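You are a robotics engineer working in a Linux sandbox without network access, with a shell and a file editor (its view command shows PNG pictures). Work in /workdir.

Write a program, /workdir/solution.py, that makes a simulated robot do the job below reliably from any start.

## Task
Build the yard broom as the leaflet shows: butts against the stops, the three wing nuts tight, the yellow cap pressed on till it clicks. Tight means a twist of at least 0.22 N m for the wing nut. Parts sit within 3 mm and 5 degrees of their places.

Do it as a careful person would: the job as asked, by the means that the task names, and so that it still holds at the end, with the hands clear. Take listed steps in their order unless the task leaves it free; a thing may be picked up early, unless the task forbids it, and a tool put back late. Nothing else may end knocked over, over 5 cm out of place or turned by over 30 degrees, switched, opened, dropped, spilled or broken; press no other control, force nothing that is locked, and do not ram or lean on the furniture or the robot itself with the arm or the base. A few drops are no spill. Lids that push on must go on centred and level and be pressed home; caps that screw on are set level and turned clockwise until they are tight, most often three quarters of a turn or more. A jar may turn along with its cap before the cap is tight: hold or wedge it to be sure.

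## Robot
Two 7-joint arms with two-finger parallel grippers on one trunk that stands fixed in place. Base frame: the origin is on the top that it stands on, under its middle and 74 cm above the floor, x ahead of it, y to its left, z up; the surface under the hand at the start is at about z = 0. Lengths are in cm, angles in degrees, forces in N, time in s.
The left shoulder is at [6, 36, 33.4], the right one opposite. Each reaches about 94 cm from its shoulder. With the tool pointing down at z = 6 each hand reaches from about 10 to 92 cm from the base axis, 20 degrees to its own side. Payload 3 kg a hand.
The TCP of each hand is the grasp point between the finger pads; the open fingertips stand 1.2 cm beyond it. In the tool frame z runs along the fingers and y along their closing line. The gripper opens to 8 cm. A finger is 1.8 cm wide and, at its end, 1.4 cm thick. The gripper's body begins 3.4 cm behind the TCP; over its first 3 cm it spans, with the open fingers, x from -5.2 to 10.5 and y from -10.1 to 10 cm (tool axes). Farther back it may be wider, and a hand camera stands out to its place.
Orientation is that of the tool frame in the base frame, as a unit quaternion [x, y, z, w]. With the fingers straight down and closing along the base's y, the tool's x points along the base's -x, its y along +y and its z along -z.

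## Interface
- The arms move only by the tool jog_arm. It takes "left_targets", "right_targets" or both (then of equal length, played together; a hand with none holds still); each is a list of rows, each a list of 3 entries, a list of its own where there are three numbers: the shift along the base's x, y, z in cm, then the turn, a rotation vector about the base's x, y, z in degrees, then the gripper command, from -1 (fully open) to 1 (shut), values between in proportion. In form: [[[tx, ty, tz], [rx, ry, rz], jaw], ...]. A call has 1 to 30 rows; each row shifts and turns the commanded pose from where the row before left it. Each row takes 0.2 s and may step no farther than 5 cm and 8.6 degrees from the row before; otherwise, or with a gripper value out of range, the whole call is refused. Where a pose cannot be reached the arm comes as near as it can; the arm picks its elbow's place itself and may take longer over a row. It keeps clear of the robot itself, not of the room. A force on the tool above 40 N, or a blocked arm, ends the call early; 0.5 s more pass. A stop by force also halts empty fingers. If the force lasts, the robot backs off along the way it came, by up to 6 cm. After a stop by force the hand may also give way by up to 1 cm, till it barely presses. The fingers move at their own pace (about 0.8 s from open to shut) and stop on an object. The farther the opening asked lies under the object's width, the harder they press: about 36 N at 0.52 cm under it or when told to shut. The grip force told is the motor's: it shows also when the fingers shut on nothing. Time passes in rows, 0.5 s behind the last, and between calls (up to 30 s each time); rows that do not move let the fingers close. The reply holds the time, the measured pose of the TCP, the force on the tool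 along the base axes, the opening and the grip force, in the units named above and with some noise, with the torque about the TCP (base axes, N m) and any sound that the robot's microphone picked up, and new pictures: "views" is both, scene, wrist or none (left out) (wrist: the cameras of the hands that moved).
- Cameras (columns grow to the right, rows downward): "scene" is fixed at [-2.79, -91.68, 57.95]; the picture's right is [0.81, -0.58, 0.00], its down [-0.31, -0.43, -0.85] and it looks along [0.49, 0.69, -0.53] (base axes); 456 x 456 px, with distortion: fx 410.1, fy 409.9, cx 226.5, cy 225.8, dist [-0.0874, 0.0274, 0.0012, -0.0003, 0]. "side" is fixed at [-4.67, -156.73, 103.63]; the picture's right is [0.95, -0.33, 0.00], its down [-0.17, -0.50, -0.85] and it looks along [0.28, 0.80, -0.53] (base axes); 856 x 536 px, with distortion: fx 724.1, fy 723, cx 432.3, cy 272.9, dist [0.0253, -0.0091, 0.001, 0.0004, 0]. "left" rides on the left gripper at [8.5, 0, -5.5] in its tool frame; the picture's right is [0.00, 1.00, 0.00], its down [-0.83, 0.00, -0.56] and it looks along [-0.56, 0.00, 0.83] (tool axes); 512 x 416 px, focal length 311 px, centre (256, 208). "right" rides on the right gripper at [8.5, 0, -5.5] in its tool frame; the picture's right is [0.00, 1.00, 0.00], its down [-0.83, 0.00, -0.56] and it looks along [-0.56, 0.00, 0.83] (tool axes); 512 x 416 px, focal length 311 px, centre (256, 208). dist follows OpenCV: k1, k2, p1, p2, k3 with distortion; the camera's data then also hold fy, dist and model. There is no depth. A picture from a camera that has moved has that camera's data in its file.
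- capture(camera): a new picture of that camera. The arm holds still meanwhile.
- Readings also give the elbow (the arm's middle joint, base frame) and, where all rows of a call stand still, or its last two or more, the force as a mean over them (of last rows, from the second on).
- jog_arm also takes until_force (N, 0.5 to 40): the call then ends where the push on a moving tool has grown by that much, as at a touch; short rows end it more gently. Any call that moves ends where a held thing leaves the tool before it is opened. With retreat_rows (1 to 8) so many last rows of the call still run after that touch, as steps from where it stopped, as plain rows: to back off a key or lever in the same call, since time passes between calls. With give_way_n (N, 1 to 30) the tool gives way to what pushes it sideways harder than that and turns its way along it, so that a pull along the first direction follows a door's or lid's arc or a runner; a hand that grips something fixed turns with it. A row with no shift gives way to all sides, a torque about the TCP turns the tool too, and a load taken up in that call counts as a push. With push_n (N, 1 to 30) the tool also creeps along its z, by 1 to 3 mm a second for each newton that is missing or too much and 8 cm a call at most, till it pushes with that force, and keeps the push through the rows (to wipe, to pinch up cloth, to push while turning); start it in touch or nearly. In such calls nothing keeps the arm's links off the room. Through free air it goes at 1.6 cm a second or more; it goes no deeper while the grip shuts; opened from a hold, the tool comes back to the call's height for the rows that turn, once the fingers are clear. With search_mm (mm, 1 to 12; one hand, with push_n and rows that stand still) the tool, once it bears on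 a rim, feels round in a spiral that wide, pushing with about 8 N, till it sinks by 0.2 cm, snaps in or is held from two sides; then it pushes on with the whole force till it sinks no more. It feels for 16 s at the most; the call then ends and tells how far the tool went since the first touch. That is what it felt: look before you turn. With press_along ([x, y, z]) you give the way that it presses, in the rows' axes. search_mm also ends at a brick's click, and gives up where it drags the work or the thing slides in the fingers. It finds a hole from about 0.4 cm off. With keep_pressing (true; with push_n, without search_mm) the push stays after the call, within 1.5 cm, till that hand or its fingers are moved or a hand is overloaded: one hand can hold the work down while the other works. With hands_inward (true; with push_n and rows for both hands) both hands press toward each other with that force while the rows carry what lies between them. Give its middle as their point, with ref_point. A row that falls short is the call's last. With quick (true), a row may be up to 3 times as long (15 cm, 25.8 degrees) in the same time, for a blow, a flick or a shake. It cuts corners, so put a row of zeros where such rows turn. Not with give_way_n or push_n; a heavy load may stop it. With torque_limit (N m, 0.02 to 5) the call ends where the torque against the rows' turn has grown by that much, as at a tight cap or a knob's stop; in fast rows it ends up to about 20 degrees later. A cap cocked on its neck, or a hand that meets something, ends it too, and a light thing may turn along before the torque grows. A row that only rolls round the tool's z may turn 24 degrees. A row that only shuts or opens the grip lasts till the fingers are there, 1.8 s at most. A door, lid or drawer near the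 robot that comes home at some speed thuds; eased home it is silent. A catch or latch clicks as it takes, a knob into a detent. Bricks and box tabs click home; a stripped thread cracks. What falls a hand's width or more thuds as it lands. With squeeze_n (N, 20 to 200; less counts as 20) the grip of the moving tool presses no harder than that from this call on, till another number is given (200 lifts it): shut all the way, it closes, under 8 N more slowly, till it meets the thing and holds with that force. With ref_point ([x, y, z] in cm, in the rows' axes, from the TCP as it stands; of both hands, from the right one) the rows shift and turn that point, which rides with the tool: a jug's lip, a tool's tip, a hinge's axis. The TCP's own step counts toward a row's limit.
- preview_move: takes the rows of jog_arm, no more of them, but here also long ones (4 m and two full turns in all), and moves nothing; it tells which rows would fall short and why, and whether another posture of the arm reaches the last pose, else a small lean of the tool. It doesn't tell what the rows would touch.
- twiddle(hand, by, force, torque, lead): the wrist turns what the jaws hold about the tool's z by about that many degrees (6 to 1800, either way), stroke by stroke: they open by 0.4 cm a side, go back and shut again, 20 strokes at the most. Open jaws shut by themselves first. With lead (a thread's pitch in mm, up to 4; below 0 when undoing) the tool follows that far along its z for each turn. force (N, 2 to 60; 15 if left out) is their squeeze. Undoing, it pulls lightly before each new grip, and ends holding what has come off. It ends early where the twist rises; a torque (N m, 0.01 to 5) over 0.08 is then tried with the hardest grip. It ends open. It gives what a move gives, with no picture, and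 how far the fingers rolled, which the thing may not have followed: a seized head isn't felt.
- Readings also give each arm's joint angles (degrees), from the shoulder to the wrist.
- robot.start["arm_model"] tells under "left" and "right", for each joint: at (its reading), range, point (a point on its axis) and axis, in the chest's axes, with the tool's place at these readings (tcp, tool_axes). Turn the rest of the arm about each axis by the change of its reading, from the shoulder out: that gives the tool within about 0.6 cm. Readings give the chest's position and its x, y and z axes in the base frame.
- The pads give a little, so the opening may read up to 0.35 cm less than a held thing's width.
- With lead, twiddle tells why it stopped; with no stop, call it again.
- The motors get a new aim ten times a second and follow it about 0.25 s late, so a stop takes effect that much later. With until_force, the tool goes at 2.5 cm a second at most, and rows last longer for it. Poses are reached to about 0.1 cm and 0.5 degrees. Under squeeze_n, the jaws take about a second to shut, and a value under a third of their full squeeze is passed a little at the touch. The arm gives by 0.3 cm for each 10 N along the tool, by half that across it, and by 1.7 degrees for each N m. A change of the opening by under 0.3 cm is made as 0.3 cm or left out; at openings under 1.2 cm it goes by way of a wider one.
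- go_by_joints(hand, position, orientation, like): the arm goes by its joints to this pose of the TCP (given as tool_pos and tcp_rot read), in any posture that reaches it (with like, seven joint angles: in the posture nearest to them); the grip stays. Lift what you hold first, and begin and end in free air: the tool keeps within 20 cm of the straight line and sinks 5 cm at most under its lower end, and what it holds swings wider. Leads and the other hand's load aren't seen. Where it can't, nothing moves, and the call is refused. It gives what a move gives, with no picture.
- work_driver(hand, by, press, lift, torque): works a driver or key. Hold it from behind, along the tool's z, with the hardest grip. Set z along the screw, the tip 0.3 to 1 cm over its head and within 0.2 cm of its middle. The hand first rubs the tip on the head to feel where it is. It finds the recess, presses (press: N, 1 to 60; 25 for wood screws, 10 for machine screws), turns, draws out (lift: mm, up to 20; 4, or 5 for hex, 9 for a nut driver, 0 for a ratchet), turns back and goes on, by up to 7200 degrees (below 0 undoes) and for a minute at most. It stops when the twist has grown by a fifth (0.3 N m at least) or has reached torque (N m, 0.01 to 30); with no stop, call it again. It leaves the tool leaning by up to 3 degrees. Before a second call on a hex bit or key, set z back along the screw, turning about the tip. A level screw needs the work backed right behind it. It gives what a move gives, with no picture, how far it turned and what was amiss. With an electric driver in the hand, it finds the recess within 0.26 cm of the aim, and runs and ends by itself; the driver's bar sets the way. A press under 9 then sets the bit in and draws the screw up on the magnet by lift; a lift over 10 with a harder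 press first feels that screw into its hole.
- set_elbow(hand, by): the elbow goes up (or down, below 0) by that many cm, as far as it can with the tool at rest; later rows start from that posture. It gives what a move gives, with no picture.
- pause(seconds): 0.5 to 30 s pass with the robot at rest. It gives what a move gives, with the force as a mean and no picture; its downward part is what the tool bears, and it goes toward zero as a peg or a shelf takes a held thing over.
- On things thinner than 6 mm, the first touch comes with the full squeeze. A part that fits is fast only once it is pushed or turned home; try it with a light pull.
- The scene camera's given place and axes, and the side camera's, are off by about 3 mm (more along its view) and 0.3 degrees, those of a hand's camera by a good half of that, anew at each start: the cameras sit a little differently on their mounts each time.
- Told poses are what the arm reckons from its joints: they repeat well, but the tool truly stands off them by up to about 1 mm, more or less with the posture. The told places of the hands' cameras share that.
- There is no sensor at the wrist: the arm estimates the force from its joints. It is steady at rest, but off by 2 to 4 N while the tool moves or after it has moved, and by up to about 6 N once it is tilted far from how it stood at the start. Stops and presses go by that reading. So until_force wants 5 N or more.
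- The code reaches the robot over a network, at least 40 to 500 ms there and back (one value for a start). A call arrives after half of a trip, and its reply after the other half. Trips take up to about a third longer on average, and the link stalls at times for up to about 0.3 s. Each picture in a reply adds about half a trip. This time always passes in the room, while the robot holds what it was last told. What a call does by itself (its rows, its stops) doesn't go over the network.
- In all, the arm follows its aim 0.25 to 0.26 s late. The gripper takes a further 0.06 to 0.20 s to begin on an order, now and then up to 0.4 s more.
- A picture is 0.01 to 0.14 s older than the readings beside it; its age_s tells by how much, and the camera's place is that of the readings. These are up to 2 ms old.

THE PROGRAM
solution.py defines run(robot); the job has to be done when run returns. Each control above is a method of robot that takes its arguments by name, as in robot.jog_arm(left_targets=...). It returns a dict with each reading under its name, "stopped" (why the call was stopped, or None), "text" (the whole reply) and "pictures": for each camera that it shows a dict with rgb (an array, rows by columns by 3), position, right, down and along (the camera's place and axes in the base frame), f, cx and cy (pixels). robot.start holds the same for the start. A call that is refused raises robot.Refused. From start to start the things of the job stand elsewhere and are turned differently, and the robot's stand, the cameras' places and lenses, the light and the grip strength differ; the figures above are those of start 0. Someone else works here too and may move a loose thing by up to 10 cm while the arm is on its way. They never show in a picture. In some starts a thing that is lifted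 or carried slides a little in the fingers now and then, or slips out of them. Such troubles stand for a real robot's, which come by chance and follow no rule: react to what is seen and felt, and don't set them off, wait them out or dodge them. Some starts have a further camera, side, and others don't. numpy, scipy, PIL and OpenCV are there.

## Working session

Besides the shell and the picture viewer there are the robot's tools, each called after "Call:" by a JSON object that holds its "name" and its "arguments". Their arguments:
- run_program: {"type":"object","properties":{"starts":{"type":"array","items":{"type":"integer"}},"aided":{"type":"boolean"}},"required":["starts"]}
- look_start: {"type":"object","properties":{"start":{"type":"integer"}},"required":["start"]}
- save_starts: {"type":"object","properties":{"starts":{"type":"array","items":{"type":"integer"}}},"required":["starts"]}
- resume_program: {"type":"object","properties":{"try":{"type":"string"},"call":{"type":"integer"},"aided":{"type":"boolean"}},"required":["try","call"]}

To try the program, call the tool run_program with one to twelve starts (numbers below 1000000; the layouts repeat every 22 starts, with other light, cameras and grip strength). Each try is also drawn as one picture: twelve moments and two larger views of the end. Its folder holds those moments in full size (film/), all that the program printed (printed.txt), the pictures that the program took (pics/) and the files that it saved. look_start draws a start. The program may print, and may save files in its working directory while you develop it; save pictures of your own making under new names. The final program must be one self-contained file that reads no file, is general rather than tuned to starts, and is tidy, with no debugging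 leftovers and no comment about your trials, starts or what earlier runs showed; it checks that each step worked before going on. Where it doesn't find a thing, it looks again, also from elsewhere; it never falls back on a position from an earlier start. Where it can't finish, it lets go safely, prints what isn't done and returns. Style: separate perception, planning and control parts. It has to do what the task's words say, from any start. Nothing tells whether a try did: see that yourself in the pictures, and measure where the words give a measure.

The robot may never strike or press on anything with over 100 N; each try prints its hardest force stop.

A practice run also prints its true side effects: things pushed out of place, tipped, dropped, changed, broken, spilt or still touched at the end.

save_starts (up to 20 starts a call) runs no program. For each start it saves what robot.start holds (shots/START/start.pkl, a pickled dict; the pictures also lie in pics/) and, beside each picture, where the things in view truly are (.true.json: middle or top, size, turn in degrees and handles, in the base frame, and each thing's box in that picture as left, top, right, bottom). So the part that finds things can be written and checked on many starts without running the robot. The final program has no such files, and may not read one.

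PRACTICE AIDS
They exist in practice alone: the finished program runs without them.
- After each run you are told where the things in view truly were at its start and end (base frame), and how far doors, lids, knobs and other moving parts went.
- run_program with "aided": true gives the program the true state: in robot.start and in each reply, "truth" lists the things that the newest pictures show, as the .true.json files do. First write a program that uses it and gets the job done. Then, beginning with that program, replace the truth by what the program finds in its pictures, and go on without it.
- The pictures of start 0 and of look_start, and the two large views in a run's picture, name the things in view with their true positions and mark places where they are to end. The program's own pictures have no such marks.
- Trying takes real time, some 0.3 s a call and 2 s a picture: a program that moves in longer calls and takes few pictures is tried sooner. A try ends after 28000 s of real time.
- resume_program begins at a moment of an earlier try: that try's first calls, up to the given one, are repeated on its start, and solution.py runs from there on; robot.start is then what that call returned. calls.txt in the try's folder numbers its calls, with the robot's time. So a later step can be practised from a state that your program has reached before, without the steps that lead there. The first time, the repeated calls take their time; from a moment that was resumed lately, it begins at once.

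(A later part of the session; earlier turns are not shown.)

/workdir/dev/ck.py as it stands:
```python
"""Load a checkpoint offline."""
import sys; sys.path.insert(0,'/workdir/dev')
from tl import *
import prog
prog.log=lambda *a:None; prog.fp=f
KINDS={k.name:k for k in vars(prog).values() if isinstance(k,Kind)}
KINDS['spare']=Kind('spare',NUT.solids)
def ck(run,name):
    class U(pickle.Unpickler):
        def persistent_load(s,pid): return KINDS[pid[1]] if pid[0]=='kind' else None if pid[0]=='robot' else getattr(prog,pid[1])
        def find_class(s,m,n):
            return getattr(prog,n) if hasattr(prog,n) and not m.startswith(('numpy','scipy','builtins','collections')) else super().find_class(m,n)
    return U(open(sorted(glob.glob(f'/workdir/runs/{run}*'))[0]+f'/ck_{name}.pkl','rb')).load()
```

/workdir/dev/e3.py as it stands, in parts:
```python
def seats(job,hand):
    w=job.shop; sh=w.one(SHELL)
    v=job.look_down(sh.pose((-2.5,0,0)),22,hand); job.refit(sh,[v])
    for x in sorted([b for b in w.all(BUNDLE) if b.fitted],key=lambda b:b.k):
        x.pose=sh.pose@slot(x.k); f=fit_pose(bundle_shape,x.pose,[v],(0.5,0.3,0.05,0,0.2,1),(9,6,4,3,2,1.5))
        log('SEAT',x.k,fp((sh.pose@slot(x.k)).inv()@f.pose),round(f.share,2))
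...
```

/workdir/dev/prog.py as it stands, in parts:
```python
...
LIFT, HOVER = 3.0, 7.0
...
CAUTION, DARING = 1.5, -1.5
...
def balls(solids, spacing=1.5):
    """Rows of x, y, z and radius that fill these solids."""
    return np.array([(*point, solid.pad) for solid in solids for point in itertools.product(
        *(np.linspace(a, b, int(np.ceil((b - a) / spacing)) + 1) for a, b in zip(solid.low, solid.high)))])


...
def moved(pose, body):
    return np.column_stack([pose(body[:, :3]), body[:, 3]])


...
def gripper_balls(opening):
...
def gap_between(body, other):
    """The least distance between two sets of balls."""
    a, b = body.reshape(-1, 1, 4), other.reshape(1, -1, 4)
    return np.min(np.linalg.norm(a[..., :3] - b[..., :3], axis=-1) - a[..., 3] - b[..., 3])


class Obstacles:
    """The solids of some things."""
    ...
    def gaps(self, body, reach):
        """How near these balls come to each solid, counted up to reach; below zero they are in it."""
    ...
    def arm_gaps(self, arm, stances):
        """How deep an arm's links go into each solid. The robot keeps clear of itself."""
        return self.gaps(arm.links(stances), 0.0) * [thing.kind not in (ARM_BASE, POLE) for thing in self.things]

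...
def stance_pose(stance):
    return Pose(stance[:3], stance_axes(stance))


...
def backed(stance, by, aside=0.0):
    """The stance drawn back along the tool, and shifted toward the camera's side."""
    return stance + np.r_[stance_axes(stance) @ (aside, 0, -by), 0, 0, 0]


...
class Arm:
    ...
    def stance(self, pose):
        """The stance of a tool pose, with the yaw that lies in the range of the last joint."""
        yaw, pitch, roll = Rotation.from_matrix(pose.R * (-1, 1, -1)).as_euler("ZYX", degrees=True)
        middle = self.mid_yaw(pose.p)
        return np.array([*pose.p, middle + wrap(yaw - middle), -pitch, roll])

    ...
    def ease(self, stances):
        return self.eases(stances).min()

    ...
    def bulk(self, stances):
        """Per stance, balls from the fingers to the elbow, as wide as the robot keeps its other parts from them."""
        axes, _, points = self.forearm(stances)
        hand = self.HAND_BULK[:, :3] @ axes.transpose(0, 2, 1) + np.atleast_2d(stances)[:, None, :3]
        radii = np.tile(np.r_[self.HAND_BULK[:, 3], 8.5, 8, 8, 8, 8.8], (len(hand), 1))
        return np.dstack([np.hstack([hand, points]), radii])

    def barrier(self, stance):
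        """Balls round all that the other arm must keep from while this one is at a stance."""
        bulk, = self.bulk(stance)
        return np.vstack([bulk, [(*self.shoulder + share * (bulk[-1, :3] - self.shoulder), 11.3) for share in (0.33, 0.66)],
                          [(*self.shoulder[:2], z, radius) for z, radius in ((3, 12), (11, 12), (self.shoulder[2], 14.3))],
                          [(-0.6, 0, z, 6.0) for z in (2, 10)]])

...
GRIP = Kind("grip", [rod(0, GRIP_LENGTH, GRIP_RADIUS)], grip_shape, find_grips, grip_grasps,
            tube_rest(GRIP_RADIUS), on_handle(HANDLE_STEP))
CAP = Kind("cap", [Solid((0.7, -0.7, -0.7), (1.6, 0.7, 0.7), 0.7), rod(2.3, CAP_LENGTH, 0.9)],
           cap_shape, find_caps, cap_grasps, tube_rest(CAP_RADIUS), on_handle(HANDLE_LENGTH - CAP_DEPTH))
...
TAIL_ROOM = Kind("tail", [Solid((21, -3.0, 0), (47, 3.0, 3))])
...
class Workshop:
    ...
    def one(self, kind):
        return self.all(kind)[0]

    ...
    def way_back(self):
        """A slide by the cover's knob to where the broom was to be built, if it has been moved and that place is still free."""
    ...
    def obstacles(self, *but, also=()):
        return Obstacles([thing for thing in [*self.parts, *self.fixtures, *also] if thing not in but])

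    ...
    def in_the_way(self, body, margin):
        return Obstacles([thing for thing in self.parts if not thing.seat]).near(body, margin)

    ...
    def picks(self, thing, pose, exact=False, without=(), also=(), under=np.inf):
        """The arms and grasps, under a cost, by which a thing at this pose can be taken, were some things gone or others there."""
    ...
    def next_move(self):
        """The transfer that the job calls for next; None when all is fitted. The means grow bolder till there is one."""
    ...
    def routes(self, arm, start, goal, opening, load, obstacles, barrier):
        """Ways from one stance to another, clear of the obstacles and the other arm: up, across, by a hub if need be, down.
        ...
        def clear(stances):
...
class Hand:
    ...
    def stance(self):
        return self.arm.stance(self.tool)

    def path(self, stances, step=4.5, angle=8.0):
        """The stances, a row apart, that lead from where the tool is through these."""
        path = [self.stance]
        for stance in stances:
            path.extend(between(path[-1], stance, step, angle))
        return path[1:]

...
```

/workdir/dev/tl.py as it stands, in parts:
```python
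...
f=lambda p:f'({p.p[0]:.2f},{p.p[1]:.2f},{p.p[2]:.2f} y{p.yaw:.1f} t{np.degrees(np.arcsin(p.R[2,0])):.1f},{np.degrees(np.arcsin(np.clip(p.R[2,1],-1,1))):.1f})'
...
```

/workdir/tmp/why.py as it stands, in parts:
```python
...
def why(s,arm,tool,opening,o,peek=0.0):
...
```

```bash
cd /workdir && python3 - <<'EOF'
import sys; sys.path.insert(0,'/workdir/tmp')
from why import *
for run,kind in (('044_start82',GRIP),('044_start91',CAP)):
    j=ck(run,'fail'); s=j.shop; s.caution=DARING; fixed=Obstacles(s.fixtures); t=s.one(kind)
    for g in kind.grasps(s.site@kind.seats[0]):
        if g.exact:
            tool=s.site@kind.seats[0]@g.tool
            print(run,f(tool),[why(s,a,tool,g.opening,fixed) for a in s.arms], s.arms[0].stance(tool))
    print(' exact picks',[(a.side) for a,g in s.picks(t,t.pose,exact=True)], 'blockers',[b.kind.name for b in s.in_the_way(moved(s.site,balls(TAIL_ROOM.solids)),1.0)])
    print(' refused',s.refused, 'way back', s.way_back())
    try: w=s.next_move(); print(w.thing.kind.name,w.arm.side,f(w.target))
    except Trouble as e: print(e)
EOF
grep -n "^NEXT\|^TROUBLE\|^tight\|^found" runs/044_start82/log.txt | tail -22 | cut -c1-170;  grep -n "^NEXT\|^TROUBLE\|^tight\|^found" runs/044_start91/log.txt | tail -16 | cut -c1-170
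```

```text
044_start82 (45.58,51.90,1.75 y-99.4 t0.0,0.0) ['hit:tray', 'ease-18.8 hit:tray'] [45.58  51.895  1.75  80.619 -0.     0.   ]
 exact picks ['left'] blockers []
 refused [] way back None
the grip cannot be moved
044_start91 (40.67,48.32,1.80 y-94.1 t0.0,0.0) ['hit:tray', 'ease-13.6 hit:tray'] [40.67  48.316  1.8   85.871 -0.     0.   ]
 exact picks ['left', 'right'] blockers []
 refused [] way back None
the cap cannot be moved
709:NEXT washer left IN [  50.17   46.15    2.8  -179.88  -14.      0.  ] [ 30.01  22.18   4.4  -94.11 -14.    -0.  ] (30.01,22.18,3.50 y85.9 t0.0,0.0)
736:NEXT washer left IN [50.16 51.15  2.8   0.12 -0.    0.  ] [  51.29   20.81    4.4  -123.63   -0.      0.  ] (51.29,20.81,3.50 y-123.6 t0.0,0.0)
768:NEXT washer left IN [50.15 56.15  2.8   0.12 -0.    0.  ] [  41.23   29.56    4.4  -123.78   -0.      0.  ] (41.23,29.56,3.50 y-123.8 t0.0,0.0)
795:NEXT wing nut left aside [60.3  45.71  1.52 -0.57 20.   -0.  ] [ 18.32   5.67   2.18 -45.57 -48.    -0.  ] (18.24,5.76,0.30 y-135.6 t-0.0,22.0)
814:NEXT wing nut right IN [ 18.36   5.68   1.35 224.24  -0.     0.  ] [ 30.02  22.07   4.85 236.24  -0.     0.  ] (30.02,22.07,3.50 y-123.8 t0.0,0.0)
884:NEXT wing nut left aside [ 52.27  38.88   2.38  19.06 -40.     0.  ] [65.6  65.86  2.42 19.06 28.   -0.  ] (65.68,65.89,0.30 y109.1 t-0.0,22.0)
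905:NEXT wing nut left IN [ 65.41  65.86   1.35 -69.95  -0.     0.  ] [ 51.23  20.61   4.85 -63.48  -0.     0.  ] (51.23,20.61,3.50 y116.5 t0.0,0.0)
982:NEXT wing nut left aside [60.56 30.1   1.28 17.87 -0.    0.  ] [61.73  5.7   1.28 47.87 -0.    0.  ] (62.60,6.67,0.70 y-42.1 t-0.0,90.0)
1000:NEXT wing nut left aside [61.54  5.49  1.52 45.86 20.    0.  ] [ 18.33   5.68   2.18 -44.14 -48.    -0.  ] (18.24,5.77,0.30 y-134.1 t-0.0,22.0)
1021:NEXT wing nut left IN [  18.36    5.71    1.35 -134.01   -0.      0.  ] [  41.39   29.49    4.85 -124.87   -0.      0.  ] (41.39,29.49,3.50 y-124.9 t0.0,0.0)
1211:tight after 2 64.987602491382 [0.31 0.06 0.12] 1.38 (40.91,24.95,0.00 y84.4 t0.0,0.0)
1230:tight after 2 136.53195753432942 [ 0.6  -0.05  0.13] 1.3 (40.89,24.92,0.00 y84.1 t0.0,0.0)
1257:tight after 4 -0.2614962523070403 [ 0.35  0.13 -0.13] 1.36 (41.02,24.84,0.00 y83.8 t0.0,0.0)
1268:tight after 0 32.90340326684367 [ 0.38 -0.01  0.03] 1.36 (41.08,25.21,0.00 y81.2 t0.0,0.0)
1281:tight after 0 32.65037298214904 [0.65 0.05 0.1 ] 1.36 (41.02,25.22,0.00 y80.8 t0.0,0.0)
1292:tight after 0 31.791164084089985 [0.43 0.25 0.6 ] 1.4 (41.16,25.16,0.00 y80.6 t0.0,0.0)
1302:TROUBLE the grip cannot be moved
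1326:TROUBLE the grip cannot be moved
1349:TROUBLE the grip cannot be moved
1372:TROUBLE the grip cannot be moved
1395:TROUBLE the grip cannot be moved
1418:TROUBLE the grip cannot be moved
931:NEXT wing nut left IN [ 18.22   2.38   1.35 -31.07  -0.     0.  ] [  48.64   11.29    4.85 -119.39   -0.      0.  ] (48.64,11.29,3.50 y-119.4 t0.0,0.0)
993:NEXT wing nut left aside [ 48.76  26.29   2.38 -15.15 -40.    -0.  ] [ 59.7   -3.7    2.42 -45.15  28.     0.  ] (59.76,-3.76,0.30 y44.8 t-0.0,22.0)
1012:NEXT wing nut right IN [59.69 -3.71  1.35 44.79 -0.    0.  ] [38.03 19.24  4.85 90.08 -0.    0.  ] (38.03,19.24,3.50 y90.1 t0.0,0.0)
1154:tight after 2 66.1534459863741 [ 0.14 -0.04  0.03] 1.39 (37.90,14.99,0.00 y89.3 t0.0,0.0)
1207:tight after 10 4.499264711627831 [-0.02 -0.16 -0.01] 1.39 (37.90,14.93,0.00 y89.1 t0.0,0.0)
1239:tight after 5 -0.9882583118025536 [ 0.07 -0.11  0.56] 1.43 (38.12,14.71,0.00 y88.2 t0.0,0.0)
1251:tight after 0 33.3903838973236 [ 0.23 -0.09  0.01] 1.39 (38.33,15.05,0.00 y86.2 t0.0,0.0)
1263:tight after 0 33.10576118373491 [0.1  0.03 0.43] 1.41 (38.24,15.06,0.00 y85.9 t0.0,0.0)
1274:tight after 0 32.67272963629435 [0.2  0.   0.38] 1.43 (38.30,15.09,0.00 y85.9 t0.0,0.0)
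1284:NEXT grip left IN [32.13 67.98  1.57 15.26 -0.    0.  ] [40.21 42.11  1.75 85.94 -0.    0.  ] (39.79,36.13,1.65 y85.9 t0.0,0.0)
1338:TROUBLE the cap cannot be moved
1362:TROUBLE the cap cannot be moved
1385:TROUBLE the cap cannot be moved
1408:TROUBLE the cap cannot be moved
1431:TROUBLE the cap cannot be moved
1454:TROUBLE the cap cannot be moved
```

```bash
cd /workdir && for s in 87 80 84; do echo "== $s"; n=$(grep -n "^NEXT washer" runs/044_start$s/log.txt | head -1 | cut -d: -f1); grep -n "^NEXT\|^TROUBLE\|^found\|^speck\|^ring\|^depth\|^in hand\|^width\|left the tool" runs/044_start$s/log.txt | awk -F: -v n=$n '$1>=n' | cut -c1-175 | head -34; done
```

```text
== 87
721:NEXT washer left IN [51.7  37.93  2.8  -5.64 -0.    0.  ] [  30.3    11.36    4.4  -119.77   -0.      0.  ] (30.30,11.36,3.50 y-119.8 t0.0,0.0)
731:width 1.95 expected 2.16
740:in hand washer [ 0.01 -0.01  0.01] [ 0.01 -1.15  0.01] 0.78 0.84
743:depth -0.9148426720807414
747:ring [ 0.15 -0.    0.21] 1.0
750:NEXT washer left IN [52.2  42.91  2.8  -5.64 -0.    0.  ] [  51.43   11.72    4.4  -119.5    -0.      0.  ] (51.43,11.72,3.50 y-119.5 t0.0,0.0)
760:width 1.95 expected 2.16
763:  #504 889.9 L17 [48.46  6.3  10.77] [-119.4    0.2    0.3] F[ 3.1  0.2 -1.4] Mz0.21 w0.0 e5  stopped in row 17 (left hand): the held thing left the tool; the commanded po
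764:TROUBLE the washer slipped out of the fingers
811:speck [51.46  7.31  1.  ] [('(50.83,7.11,0.85 y179.9 t-36.2,2.5)', np.float64(0.21)), ('(50.96,6.99,3.28 y-0.0 t-40.1,-0.1)', np.float64(0.2)), ('(50.43,7.19,4.20 y60.0 t-
814:speck [54.16  8.51  1.  ] [('(53.09,9.08,0.75 y-180.0 t-40.2,1.3)', np.float64(0.14)), ('(53.80,9.26,3.93 y150.0 t-21.3,0.7)', np.float64(0.09))]
817:speck [52.36 12.11  1.  ] [('(51.92,11.29,0.77 y60.1 t-44.0,1.9)', np.float64(0.27)), ('(52.06,11.53,4.18 y0.0 t-43.0,0.4)', np.float64(0.15)), ('(52.15,11.55,4.86 y-60.0 
823:speck [56.86 -1.09  1.  ] [('(56.86,-1.09,0.20 y0.0 t0.0,0.0)', 0.0)]
829:speck [55.66 15.71  1.  ] [('(56.96,16.86,0.82 y120.0 t-41.1,0.3)', np.float64(0.07))]
833:speck [64.96  8.81  1.  ] [('(64.94,8.53,0.78 y180.0 t-40.6,-0.3)', np.float64(0.0))]
836:speck [64.36 14.51  1.  ] [('(64.28,13.89,0.20 y0.0 t0.0,0.0)', np.float64(0.0))]
842:speck [ 52.06 -19.39   1.  ] [('(50.94,-18.36,0.76 y-150.1 t-42.1,-1.7)', np.float64(0.08)), ('(53.26,-18.05,3.29 y0.0 t-42.3,0.0)', np.float64(0.11))]
850:speck [47.86 22.95  1.  ] [('(47.53,24.22,0.80 y30.0 t-39.7,-0.8)', np.float64(0.52)), ('(47.54,24.08,1.61 y30.0 t-41.3,1.8)', np.float64(0.53))]
853:speck [65.26  3.75  1.  ] [('(66.34,4.72,0.78 y180.0 t-38.5,0.2)', np.float64(0.17))]
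856:speck [61.36 18.45  1.  ] [('(60.04,19.61,1.90 y0.0 t0.0,0.0)', np.float64(0.0))]
859:speck [57.16 22.05  1.  ] [('(56.59,21.28,1.90 y0.0 t0.0,0.0)', np.float64(0.01)), ('(56.59,21.28,1.90 y0.0 t0.0,0.0)', np.float64(0.01))]
862:speck [52.96 30.45  1.  ] [('(52.66,29.22,1.58 y0.0 t-40.9,0.2)', np.float64(0.16))]
868:speck [ 44.56 -20.25   1.  ] [('(43.57,-19.23,0.78 y30.0 t-42.2,0.0)', np.float64(0.13)), ('(44.18,-19.12,3.32 y-150.0 t-41.4,0.6)', np.float64(0.2))]
876:speck [43.66 23.55  1.  ] [('(44.54,22.51,0.84 y-90.0 t-40.4,-1.2)', np.float64(0.18)), ('(42.47,23.83,4.20 y180.0 t-42.2,-1.5)', np.float64(0.14))]
879:speck [46.06 25.05  1.  ] [('(47.41,24.09,0.80 y-150.0 t-40.8,0.0)', np.float64(0.47))]
882:speck [52.06 46.35  1.  ] [('(52.83,47.81,1.90 y0.0 t0.0,0.0)', np.float64(0.89))]
885:speck [54.46 48.45  1.  ] [('(53.54,47.71,1.33 y-0.0 t-21.4,0.2)', np.float64(0.12)), ('(53.45,47.76,0.52 y60.0 t-21.8,0.1)', np.float64(0.11))]
896:speck [51.07 48.22  1.  ] [('(52.17,47.89,1.59 y90.1 t-44.0,1.1)', np.float64(0.1)), ('(51.69,48.55,0.53 y-180.0 t-22.4,0.4)', np.float64(0.08))]
908:speck [59.53 28.68  1.  ] [('(58.62,28.51,0.82 y30.0 t-41.0,-0.9)', np.float64(0.03)), ('(59.53,28.68,1.00 y0.0 t0.0,0.0)', 0.0)]
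913:speck [79.33  2.58  1.  ] [('(79.33,2.58,0.20 y0.0 t0.0,0.0)', 0.0)]
923:speck [29.69 10.33  1.  ] [('(30.45,11.67,1.90 y0.0 t0.0,0.0)', np.float64(0.47)), ('(30.39,11.46,3.60 y0.0 t0.0,0.0)', np.float64(0.76)), ('(30.37,11.42,4.56 y120.0 t-23.
928:speck [61.49 44.53  1.  ] [('(61.57,44.68,1.90 y0.0 t0.0,0.0)', np.float64(0.11))]
937:speck [48.59 25.23  1.  ] [('(47.48,24.10,1.62 y-150.0 t-40.3,-2.5)', np.float64(0.51)), ('(47.34,24.05,0.79 y-150.0 t-38.3,1.1)', np.float64(0.56))]
940:speck [50.99 27.93  1.  ] [('(52.32,28.37,1.00 y0.0 t0.0,0.0)', np.float64(0.17))]
== 80
671:NEXT washer left IN [  50.32   36.26    2.8  -180.16   -0.      0.  ] [ 28.78  10.83   4.4  -86.32  -0.     0.  ] (28.78,10.83,3.50 y93.7 t0.0,0.0)
679:width 1.94 expected 2.16
681:  #456 926.5 L14 [39.22 19.52 10.27] [-131.3   -0.     0.3] F[-0.7  1.   0.3] Mz-0.02 w0.0 e0  stopped in row 8 (left hand): the held thing left the tool; the commanded po
682:TROUBLE the washer slipped out of the fingers
729:speck [42.99 23.11  1.  ] [('(42.18,23.52,0.20 y0.0 t0.0,0.0)', np.float64(0.8)), ('(42.31,23.42,4.20 y150.0 t-41.5,0.7)', np.float64(0.51))]
730:found washer (42.18,23.52,0.20 y0.0 t0.0,0.0)
731:NEXT washer left IN [50.34 41.26  2.8  -0.16 -0.    0.  ] [  28.78   10.83    4.4  -116.32   -0.      0.  ] (28.78,10.83,3.50 y-116.3 t0.0,0.0)
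735:TROUBLE the washer does not lie as it did
763:NEXT washer left IN [50.35 46.26  2.8  -0.16 -0.    0.  ] [  28.78   10.83    4.4  -116.32   -0.      0.  ] (28.78,10.83,3.50 y-116.3 t0.0,0.0)
773:width 1.94 expected 2.16
781:in hand washer [ 0.07 -0.01  0.03] [ 0.01 -0.66  0.  ] 0.92 0.96
784:depth -0.9063491029089761
788:ring [0.08 0.13 0.21] 1.0
791:NEXT washer left aside [  50.41   41.06    2.18 -154.59   -0.      0.  ] [  43.97   51.98    1.55 -154.59   -0.      0.  ] (43.97,51.98,0.70 y-1.8 t19.2,9.0)
795:TROUBLE the washer does not lie as it did
820:NEXT washer left IN [50.35 41.12  2.8  -0.16 -0.    0.  ] [  49.99   12.31    4.4  -116.07   -0.      0.  ] (49.99,12.31,3.50 y-116.1 t0.0,0.0)
829:width 1.94 expected 2.16
838:in hand washer [0.11 0.   0.01] [-0.02 -0.43  0.  ] 0.92 0.92
842:depth -0.871483436407166
846:ring [0.03 0.07 0.19] 1.0
849:TROUBLE the washer cannot be moved
872:TROUBLE the washer cannot be moved
895:TROUBLE the washer cannot be moved
918:TROUBLE the washer cannot be moved
941:TROUBLE the washer cannot be moved
964:TROUBLE the washer cannot be moved
== 84
666:NEXT washer left aside [  46.24   47.15    2.8  -179.29   -0.      0.  ] [  56.     14.      1.28 -194.29   -0.      0.  ] (56.00,14.00,0.38 y-14.3 t0.0,0.0)
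675:width 1.93 expected 2.16
684:NEXT washer right IN [ 55.99  14.06   1.32 -14.29  -0.     0.  ] [27.12 21.84  4.62 86.56 -0.    0.  ] (27.12,21.84,3.50 y86.6 t0.0,0.0)
687:TROUBLE the right hand has no clear way
720:NEXT washer right IN [ 55.99  14.06   1.32 165.71  -0.     0.  ] [27.12 21.84  4.62 56.56 -0.    0.  ] (27.12,21.84,3.50 y-123.4 t0.0,0.0)
721:TROUBLE the right hand has no clear way
754:NEXT washer right IN [55.99 14.06  1.32 15.71 -0.    0.  ] [ 27.12  21.84   4.62 116.56  -0.     0.  ] (27.12,21.84,3.50 y86.6 t0.0,0.0)
755:TROUBLE the right hand has no clear way
788:NEXT washer right IN [55.99 14.06  1.32 45.71 -0.    0.  ] [ 27.12  21.84   4.62 146.56  -0.     0.  ] (27.12,21.84,3.50 y86.6 t0.0,0.0)
789:TROUBLE the right hand has no clear way
822:NEXT washer right IN [55.99 14.06  1.32 75.71 -0.    0.  ] [ 27.12  21.84   4.62 176.56  -0.     0.  ] (27.12,21.84,3.50 y86.6 t0.0,0.0)
823:TROUBLE the right hand has no clear way
856:NEXT washer right IN [ 55.99  14.06   1.32 135.71  -0.     0.  ] [ 27.12  21.84   4.62 236.56  -0.     0.  ] (27.12,21.84,3.50 y86.6 t0.0,0.0)
857:TROUBLE the right hand has no clear way
```

```bash
cd /workdir && sed -n 676,722p runs/044_start84/log.txt | grep -v "^  File\|^    \|^Traceback" | cut -c1-200; sed -n 805,811p runs/044_start87/log.txt | cut -c1-120; cat dev/show.py | head -20
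```

```text
  #443 731.4 L4 [46.32 47.18  9.88] [-179.4   -0.    -0.5] F[-1.6  0.1  0. ] Mz-0.05 w1.93 e0   
  #445 734.5 L12 [56.05 14.1   8.24] [165.8  -0.2   0.1] F[-1.4  2.4 -1.3] Mz-0.01 w1.93 e3   
  #446 735.7 L3 [56.08 14.2   2.79] [165.8   0.2  -0.1] F[-1.2  0.7  0.7] Mz-0.04 w1.93 e3   
  #447 737.9 L8 [56.1  14.2   1.29] [165.8   0.2  -0.1] F[-2.4  0.8 -0.1] Mz-0.05 w1.93 e4 {'until_force': 6.0}  
  #448 738.9 L1 [56.1  14.21  1.27] [165.8   0.2  -0.1] F[-2.3  0.7  0.1] Mz-0.07 w3.43 e4   
  #449 740.2 L4 [56.01 14.22  8.26] [165.8   0.1  -0.1] F[-1.1 -0.1  0.3] Mz-0.16 w3.43 e3   
  #450 741.0 L1 [56.03 14.23  8.24] [165.8   0.2  -0.1] F[-0.9 -0.1  0.3] Mz-0.15 w3.43 e3 {'views': 'wrist'}  
refit washer (56.00,14.00,0.20 y-14.3 t0.0,0.0) -> (55.99,14.06,0.20 y-14.3 t0.0,0.0) 0.99 1.0
NEXT washer right IN [ 55.99  14.06   1.32 -14.29  -0.     0.  ] [27.12 21.84  4.62 86.56 -0.    0.  ] (27.12,21.84,3.50 y86.6 t0.0,0.0)
  #452 747.9 L26 [32.27 51.76 35.51] [ 2.7  0.2 -0. ] F[-1.3 -0.9  0.2] Mz-0.04 w3.43 e-1   
  #453 749.9 L7 [26.62 60.56 42.04] [49.9 -0.2  0.1] F[-3.3 -0.5  1.4] Mz-0.14 w3.43 e-0   
TROUBLE the right hand has no clear way
<run_path>.NoWay: the right hand has no clear way
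  #454 751.7 L1 [26.63 60.55 42.03] [49.8 -0.2  0.2] F[-3.4 -0.5  1.3] Mz-0.13 w3.43 e-0   
  #455 752.7 L1 [26.63 60.55 42.03] [49.8 -0.2  0.2] F[-3.5 -0.5  1.4] Mz-0.12 w4.63 e-0   
  #456 754.1 R1 [ 26.56 -60.57  42.05] [-49.8  -0.1  -0.2] F[-1.3 -3.8  1.1] Mz-0.01 w3.35 e5   
  #457 755.1 R1 [ 26.56 -60.57  42.05] [-49.8  -0.1  -0.2] F[-0.9 -3.5  1.1] Mz-0.01 w4.56 e5   
NEXT washer right IN [ 55.99  14.06   1.32 165.71  -0.     0.  ] [27.12 21.84  4.62 56.56 -0.    0.  ] (27.12,21.84,3.50 y-123.4 t0.0,0.0)
TROUBLE the right hand has no clear way
  #509 895.4 R1 [ 26.53 -60.57  42.04] [-50.1   0.4   0. ] F[ 0.3  0.4 -4. ] Mz-0.06 w4.5 e5   
  #511 897.4 go_by_joints L0 [48.42  6.38 17.77] [-119.3    0.2    0.3] F[ 1.  -1.8 -1.7] Mz0.17 w1.2 e0 {'hand': 'left'
  #512 900.7 L10 [51.56  0.99 15.95] [-59.2 -19.9   0.2] F[-0.5  0.5  0.4] Mz0.08 w7.98 e-1   
  #513 901.6 L1 [51.56  1.   15.96] [-59.3 -19.9   0.2] F[-0.5  0.4  0.4] Mz0.08 w7.98 e-1 {'views': 'wrist'}  
  #515 903.5 L4 [54.74  2.16  8.93] [-59.4 -20.3  -0.3] F[-0.1 -0.3 -0.2] Mz0.26 w7.98 e-1   
  #516 904.4 L1 [54.73  2.16  8.96] [-59.5 -20.1  -0.2] F[-0.2 -0.4 -0.3] Mz0.24 w7.98 e-1 {'views': 'wrist'}  
speck [51.46  7.31  1.  ] [('(50.83,7.11,0.85 y179.9 t-36.2,2.5)', np.float64(0.21)), ('(50.96,6.99,3.28 y-0.0 t-40.1,-0
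import sys; sys.path.insert(0,'/workdir/dev')
from tl import *
ims=[]
for n in sys.argv[2:]:
    im=raw(V(sys.argv[1],int(n))).copy(); cv2.putText(im,n,(5,20),0,0.7,(255,255,0),2); ims.append(im)
mont(ims,min(len(ims),3 if len(ims)!=4 else 2))
```

```bash
cd /workdir && python3 dev/show.py 044_start87 513 516; python3 - <<'EOF'
import sys; sys.path.insert(0,'/workdir/tmp')
from why import *
j=ck('044_start84','fail'); s=j.shop; s.refused.clear()
print('; '.join(t.kind.name+f(t.pose) for t in s.parts+s.fixtures[4:] if not t.seat), f(s.site))
h=j.hands[1]; a=h.arm; o=s.obstacles()
print('start',h.stance,a.parking)
for yaw in (-14,165,45):
    goal=backed(np.array([55.99,14.06,1.32,yaw,0,0]),HOVER,-6.0)
    bar=j.hands[0].arm.barrier(j.hands[0].stance)
    print(goal,'ease',a.ease(goal),'armgaps',o.arm_gaps(a,goal).min(),'gap',gap_between(a.bulk(goal),bar),'body',o.gaps(moved(stance_pose(goal),gripper_balls(3.4)),0.9).min(), len(list(itertools.islice(s.routes(a,h.stance,goal,3.4,None,o,bar),3))))
    for z in (12,16,20,28,36,42):
        g=goal.copy(); g[2]=z; print('   z',z,round(a.ease(g),1),round(gap_between(a.bulk(g),bar),1),round(o.arm_gaps(a,g).min(),1),end='')
    print()
EOF
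```

```text
washer(55.99,14.06,0.20 y-14.3 t0.0,0.0); washer(46.18,52.15,1.90 y0.7 t0.0,0.0); washer(46.12,57.15,1.90 y0.7 t0.0,0.0); grip(29.56,60.37,1.48 y75.4 t0.0,0.0); cap(57.48,25.49,1.40 y-133.7 t0.0,0.0); wing nut(61.46,46.81,0.70 y-43.3 t-0.0,90.0); wing nut(46.56,33.57,0.80 y-179.9 t0.0,0.0); wing nut(57.96,35.63,0.70 y12.9 t-0.0,90.0); tray(48.96,45.68,-0.00 y0.7 t0.0,0.0); leaflet(65.71,34.61,0.00 y2.5 t58.0,0.0); wall(0.00,92.61,0.00 y90.0 t0.0,0.0); other work(-0.00,-21.18,-0.00 y0.0 t0.0,0.0) (37.95,25.11,0.00 y86.6 t0.0,0.0)
start [ 26.49  -60.54   41.937 -49.798  -0.056  -0.152] [ 26.569 -60.533  42.    -50.      0.      0.   ]
[ 61.812  12.608   8.32  -14.      0.      0.   ] ease 4.128226901804879 armgaps 0.0 gap 32.15515991074098 body 0.9 0
   z 12 4.3 32.4 0.0   z 16 4.2 32.9 0.0   z 20 3.9 33.4 0.0   z 28 2.5 33.4 0.0   z 36 0.2 33.4 0.0   z 42 -2.0 33.4 0.0
[ 50.194  15.613   8.32  165.      0.      0.   ] ease 7.166666666666667 armgaps 0.0 gap 24.434828365585208 body 0.9 0
   z 12 7.2 24.2 0.0   z 16 7.2 24.3 0.0   z 20 7.2 24.8 0.0   z 28 7.2 26.7 0.0   z 36 5.9 28.0 0.0   z 42 3.5 28.5 0.0
[60.233 18.303  8.32  45.     0.     0.   ] ease 1.3987999197214975 armgaps 0.0 gap 28.65315878733175 body 0.9 0
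   z 12 1.5 28.9 0.0   z 16 1.5 29.3 0.0   z 20 1.1 29.8 0.0   z 28 -0.2 30.8 0.0   z 36 -2.3 30.8 0.0   z 42 -4.5 30.7 0.0
```

View /workdir/tmp/m.png

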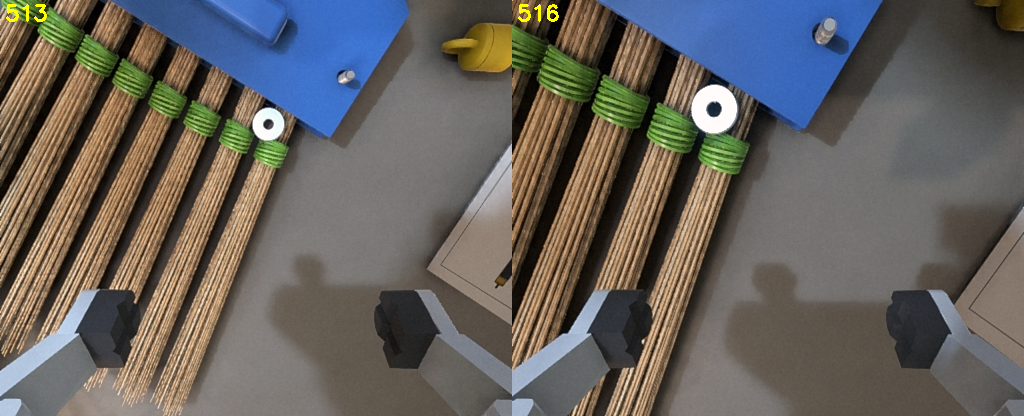

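```bash
cd /workdir && grep -n "^NEXT\|^TROUBLE\|^found\|^refit wing" runs/044_start95/log.txt | tail -22 | cut -c1-150; sed -n 731,735p runs/044_start80/log.txt | cut -c1-150; sed -n 791,795p runs/044_start80/log.txt | cut -c1-150; echo == 67; grep -n "^NEXT\|^TROUBLE\|^found\|^ROLL\|^gauged" runs/044_start67/log.txt | grep -v "NEXT bundle" | cut -c1-150 | tail -26; echo == 86;  grep -n "^NEXT\|^TROUBLE\|^found\|^gauged\|^refit\|^stock handle" runs/044_start86/log.txt | cut -c1-150 | head -24
```

```text
1109:found wing nut (60.70,23.12,0.70 y20.5 t-0.0,90.0)
1110:NEXT wing nut left aside [ 61.25  21.72   1.28 -51.49  -0.     0.  ] [64.56 31.77  1.28 -6.49 -0.    0.  ] (63.18,32.37,0.70 y65.5 t-0.0,90.0)
1119:refit wing nut (60.70,23.12,0.70 y20.5 t-0.0,90.0) -> (60.53,23.10,0.70 y25.4 t-0.0,90.0) 0.71 0.68
1133:refit wing nut (63.18,32.37,0.70 y65.5 t-0.0,90.0) -> (63.66,32.16,1.05 y64.5 t-0.0,61.0) 0.43 0.58
1142:found wing nut (63.53,32.19,0.70 y62.1 t-0.0,90.0)
1143:NEXT wing nut left aside [ 64.68  31.58   1.28 -27.92  -0.     0.  ] [ 64.39  31.91   1.28 -12.92  -0.     0.  ] (63.12,32.20,0.70 y77.1 t-0.0,90
1149:refit wing nut (63.53,32.19,0.70 y62.1 t-0.0,90.0) -> (63.68,32.20,1.05 y63.4 t-0.0,61.0) 0.49 0.67
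1150:TROUBLE the wing nut does not lie as it did
1175:NEXT wing nut left aside [ 64.96  31.56   1.47 -26.6  -15.     0.  ] [ 64.14  31.97   1.74 -11.6   14.    -0.  ] (63.12,32.18,0.68 y78.4 t-0.0,90
1179:refit wing nut (63.68,32.20,1.05 y63.4 t-0.0,61.0) -> (63.69,32.13,1.05 y64.1 t-0.0,61.0) 0.44 0.58
1180:TROUBLE the wing nut is not where it was
1218:found wing nut (63.52,32.21,0.70 y62.0 t-0.0,90.0)
1219:NEXT wing nut left aside [ 64.67  31.6    1.28 -27.97  -0.     0.  ] [ 64.39  31.91   1.28 -12.97  -0.     0.  ] (63.12,32.20,0.70 y77.0 t-0.0,90
1225:refit wing nut (63.52,32.21,0.70 y62.0 t-0.0,90.0) -> (63.65,32.20,1.05 y63.2 t-0.0,61.0) 0.47 0.5
1226:TROUBLE the wing nut does not lie as it did
1251:NEXT wing nut left aside [ 64.92  31.56   1.47 -26.78 -15.     0.  ] [ 64.14  31.97   1.74 -11.78  14.    -0.  ] (63.12,32.18,0.68 y78.2 t-0.0,90
1255:refit wing nut (63.65,32.20,1.05 y63.2 t-0.0,61.0) -> (63.48,32.19,0.70 y64.0 t-0.0,90.0) 0.39 0.67
1256:TROUBLE the wing nut is not where it was
1294:found wing nut (63.54,32.21,0.70 y62.3 t-0.0,90.0)
1295:NEXT wing nut left aside [ 64.69  31.61   1.28 -27.71  -0.     0.  ] [ 64.39  31.91   1.28 -12.71  -0.     0.  ] (63.12,32.20,0.70 y77.3 t-0.0,90
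1301:refit wing nut (63.54,32.21,0.70 y62.3 t-0.0,90.0) -> (63.67,32.18,1.05 y62.8 t-0.0,61.0) 0.5 0.62
1302:TROUBLE the wing nut does not lie as it did
NEXT washer left IN [50.34 41.26  2.8  -0.16 -0.    0.  ] [  28.78   10.83    4.4  -116.32   -0.      0.  ] (28.78,10.83,3.50 y-116.3 t0.0,0.0)
  #470 948.6 L9 [56.18 41.18  9.77] [-0.1  0.2 -0.3] F[-0.5 -0.6  0.2] Mz-0.08 w3.44 e-3   
  #471 949.8 L1 [56.19 41.13  9.78] [-0.2  0.2 -0.3] F[-0.5 -0.6  0.2] Mz-0.07 w3.44 e-3 {'views': 'wrist'}  
refit washer (50.34,41.26,1.90 y-0.2 t0.0,0.0) -> (50.41,41.06,1.33 y-1.8 t19.2,9.0) 0.59 0.54
TROUBLE the washer does not lie as it did
NEXT washer left aside [  50.41   41.06    2.18 -154.59   -0.      0.  ] [  43.97   51.98    1.55 -154.59   -0.      0.  ] (43.97,51.98,0.70 y-1.8 t19
  #498 995.8 L10 [50.27 41.05  9.14] [-154.5    0.1   -0.1] F[-0.2  0.5  0.7] Mz0.15 w3.35 e-3   
  #499 996.8 L1 [50.27 41.01  9.15] [-154.5    0.1   -0.1] F[-0.3  0.6  0.7] Mz0.15 w3.35 e-3 {'views': 'wrist'}  
refit washer (50.41,41.06,1.33 y-1.8 t19.2,9.0) -> (50.35,41.12,1.90 y-0.2 t0.0,0.0) 0.95 1.0
TROUBLE the washer does not lie as it did
== 67
665:NEXT clamp bar left IN [53.77 41.86  2.77 88.55 -0.    0.  ] [36.7  21.15  3.2   4.05 -0.    0.  ] (40.19,21.40,2.70 y94.1 t0.0,0.0)
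701:NEXT handle left IN [ 38.57  65.66   1.5  -13.37  -0.     0.  ] [39.06 37.17  1.95 94.11 -0.    0.  ] (39.83,26.39,1.65 y94.1 t0.0,0.0)
709:ROLL 90.0
710:TROUBLE the hole of the handle does not face up
738:found handle (29.86,67.92,1.20 y-13.7 t0.0,0.0)
739:NEXT handle left IN [ 40.36  65.37   1.5  -13.7   -0.     0.  ] [39.04 37.14  1.95 94.1  -0.    0.  ] (39.81,26.37,1.65 y94.1 t0.0,0.0)
747:ROLL 90.0
748:TROUBLE the hole of the handle does not face up
775:found handle (28.28,68.24,1.03 y-13.6 t-0.7,-0.0)
776:NEXT handle left IN [ 38.78  65.7    1.19 -13.59  -0.75  -0.01] [39.04 37.12  1.95 94.09 -0.    0.  ] (39.81,26.35,1.65 y94.1 t0.0,0.0)
783:ROLL 90.0
784:TROUBLE the hole of the handle does not face up
811:found handle (29.53,67.97,1.20 y-13.7 t0.0,0.0)
812:NEXT handle left IN [ 40.02  65.42   1.5  -13.69  -0.     0.  ] [39.04 37.11  1.95 94.09 -0.    0.  ] (39.81,26.34,1.65 y94.1 t0.0,0.0)
819:ROLL 90.0
820:TROUBLE the hole of the handle does not face up
847:found handle (28.13,68.30,1.20 y-13.7 t0.0,0.0)
848:NEXT handle left IN [ 38.62  65.74   1.5  -13.69  -0.     0.  ] [39.04 37.12  1.95 94.07 -0.    0.  ] (39.80,26.34,1.65 y94.1 t0.0,0.0)
855:ROLL 90.0
856:TROUBLE the hole of the handle does not face up
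883:found handle (28.09,68.35,1.20 y-13.7 t0.0,0.0)
884:NEXT handle left DRAG [42.57 64.39  3.6  76.31 -0.    0.  ] [42.96 66.01  3.6  76.31 -0.    0.  ] (28.49,69.97,1.20 y-13.7 t0.0,0.0)
893:found handle (28.04,68.31,1.20 y-13.0 t0.0,0.0)
894:NEXT handle left IN [ 38.56  65.88   1.5  -13.02  -0.     0.  ] [39.04 37.13  1.95 94.09 -0.    0.  ] (39.81,26.36,1.65 y94.1 t0.0,0.0)
902:ROLL 90.0
903:TROUBLE the hole of the handle does not face up
== 86
58:stock handle (21.22,25.88,1.19 y3.5 t0.0,0.0)
246:NEXT grip left aside [ 58.52  23.32   9.   -15.    26.     0.  ] [ 26.91  71.68   3.79  30.   -48.     0.  ] (19.42,67.36,1.31 y30.0 t16.0,14.4)
249:refit grip (58.52,23.32,0.00 y0.0 t90.0,0.0) -> (58.37,23.38,-0.00 y0.0 t90.0,0.0) 0.86 0.56
262:refit grip (19.42,67.36,1.47 y30.0 t0.0,0.0) -> (18.67,67.62,1.47 y30.0 t0.0,0.0) 0.78 1.0
263:NEXT handle left aside [37.19 26.87  1.49  3.55 -0.    0.  ] [29.11 66.21  1.58 63.55 -0.    0.  ] (21.98,51.88,1.28 y63.5 t0.0,0.0)
267:refit handle (21.22,25.88,1.19 y3.5 t0.0,0.0) -> (21.22,25.88,1.19 y3.5 t0.0,0.0) 0.0 0.0
268:TROUBLE the handle is not where it was
298:found handle (52.16,32.75,1.20 y87.1 t0.0,0.0)
303:gauged (52.16,32.75,1.20 y87.1 t0.0,0.0) -> (51.97,33.87,2.14 y88.0 t-0.4,0.0) 0.31
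304:NEXT shell left IN [ 31.01  43.75   2.01  26.11 -10.     0.  ] [ 39.83  28.49   2.02 -86.   -10.     0.  ] (40.00,26.00,0.00 y94.0 t0.0,0.0)
307:refit shell (33.25,44.85,-0.01 y-153.9 t0.0,0.0) -> (33.26,44.75,0.00 y-153.9 t0.0,0.0) 0.85 0.94
320:refit shell (40.00,26.00,0.00 y94.0 t0.0,0.0) -> (40.08,25.91,-0.00 y93.8 t0.0,0.0) 0.35 0.46
323:found shell (40.05,25.92,1.51 y93.9 t-10.9,0.0)
329:gauged (40.05,25.92,1.51 y93.9 t-10.9,0.0) -> (40.04,25.90,1.50 y93.9 t-11.0,0.1) 0.96
330:TROUBLE the shell is not where the broom is to be built
345:NEXT shell left aside [ 39.86  28.52   2.94 -86.06  10.99  -0.09] [ 29.87  59.89   2.   -86.06  -0.     0.  ] (30.03,57.59,0.08 y93.9 t0.0,0.0)
348:refit shell (40.04,25.90,1.50 y93.9 t-11.0,0.1) -> (40.03,25.90,1.47 y93.9 t-11.0,0.1) 0.85 0.95
361:refit shell (30.03,57.59,0.00 y93.9 t0.0,0.0) -> (30.05,57.57,0.01 y94.2 t0.0,0.0) 0.93 0.92
362:NEXT shell left IN [ 29.89  59.87   1.93 -85.81  -0.     0.  ] [ 39.84  28.29   1.92 -86.    -0.     0.  ] (40.00,26.00,0.00 y94.0 t0.0,0.0)
367:refit shell (30.05,57.57,0.01 y94.2 t0.0,0.0) -> (30.06,57.58,0.01 y94.2 t0.0,0.0) 0.93 0.94
381:refit shell (40.00,26.00,0.00 y94.0 t0.0,0.0) -> (40.07,25.88,0.00 y93.8 t0.0,0.0) 0.37 0.41
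385:found shell (40.03,25.97,1.49 y94.0 t-10.9,-0.2)
390:gauged (40.03,25.97,1.49 y94.0 t-10.9,-0.2) -> (40.02,25.97,1.47 y94.0 t-11.1,0.2) 0.91
391:TROUBLE the shell is not where the broom is to be built
```

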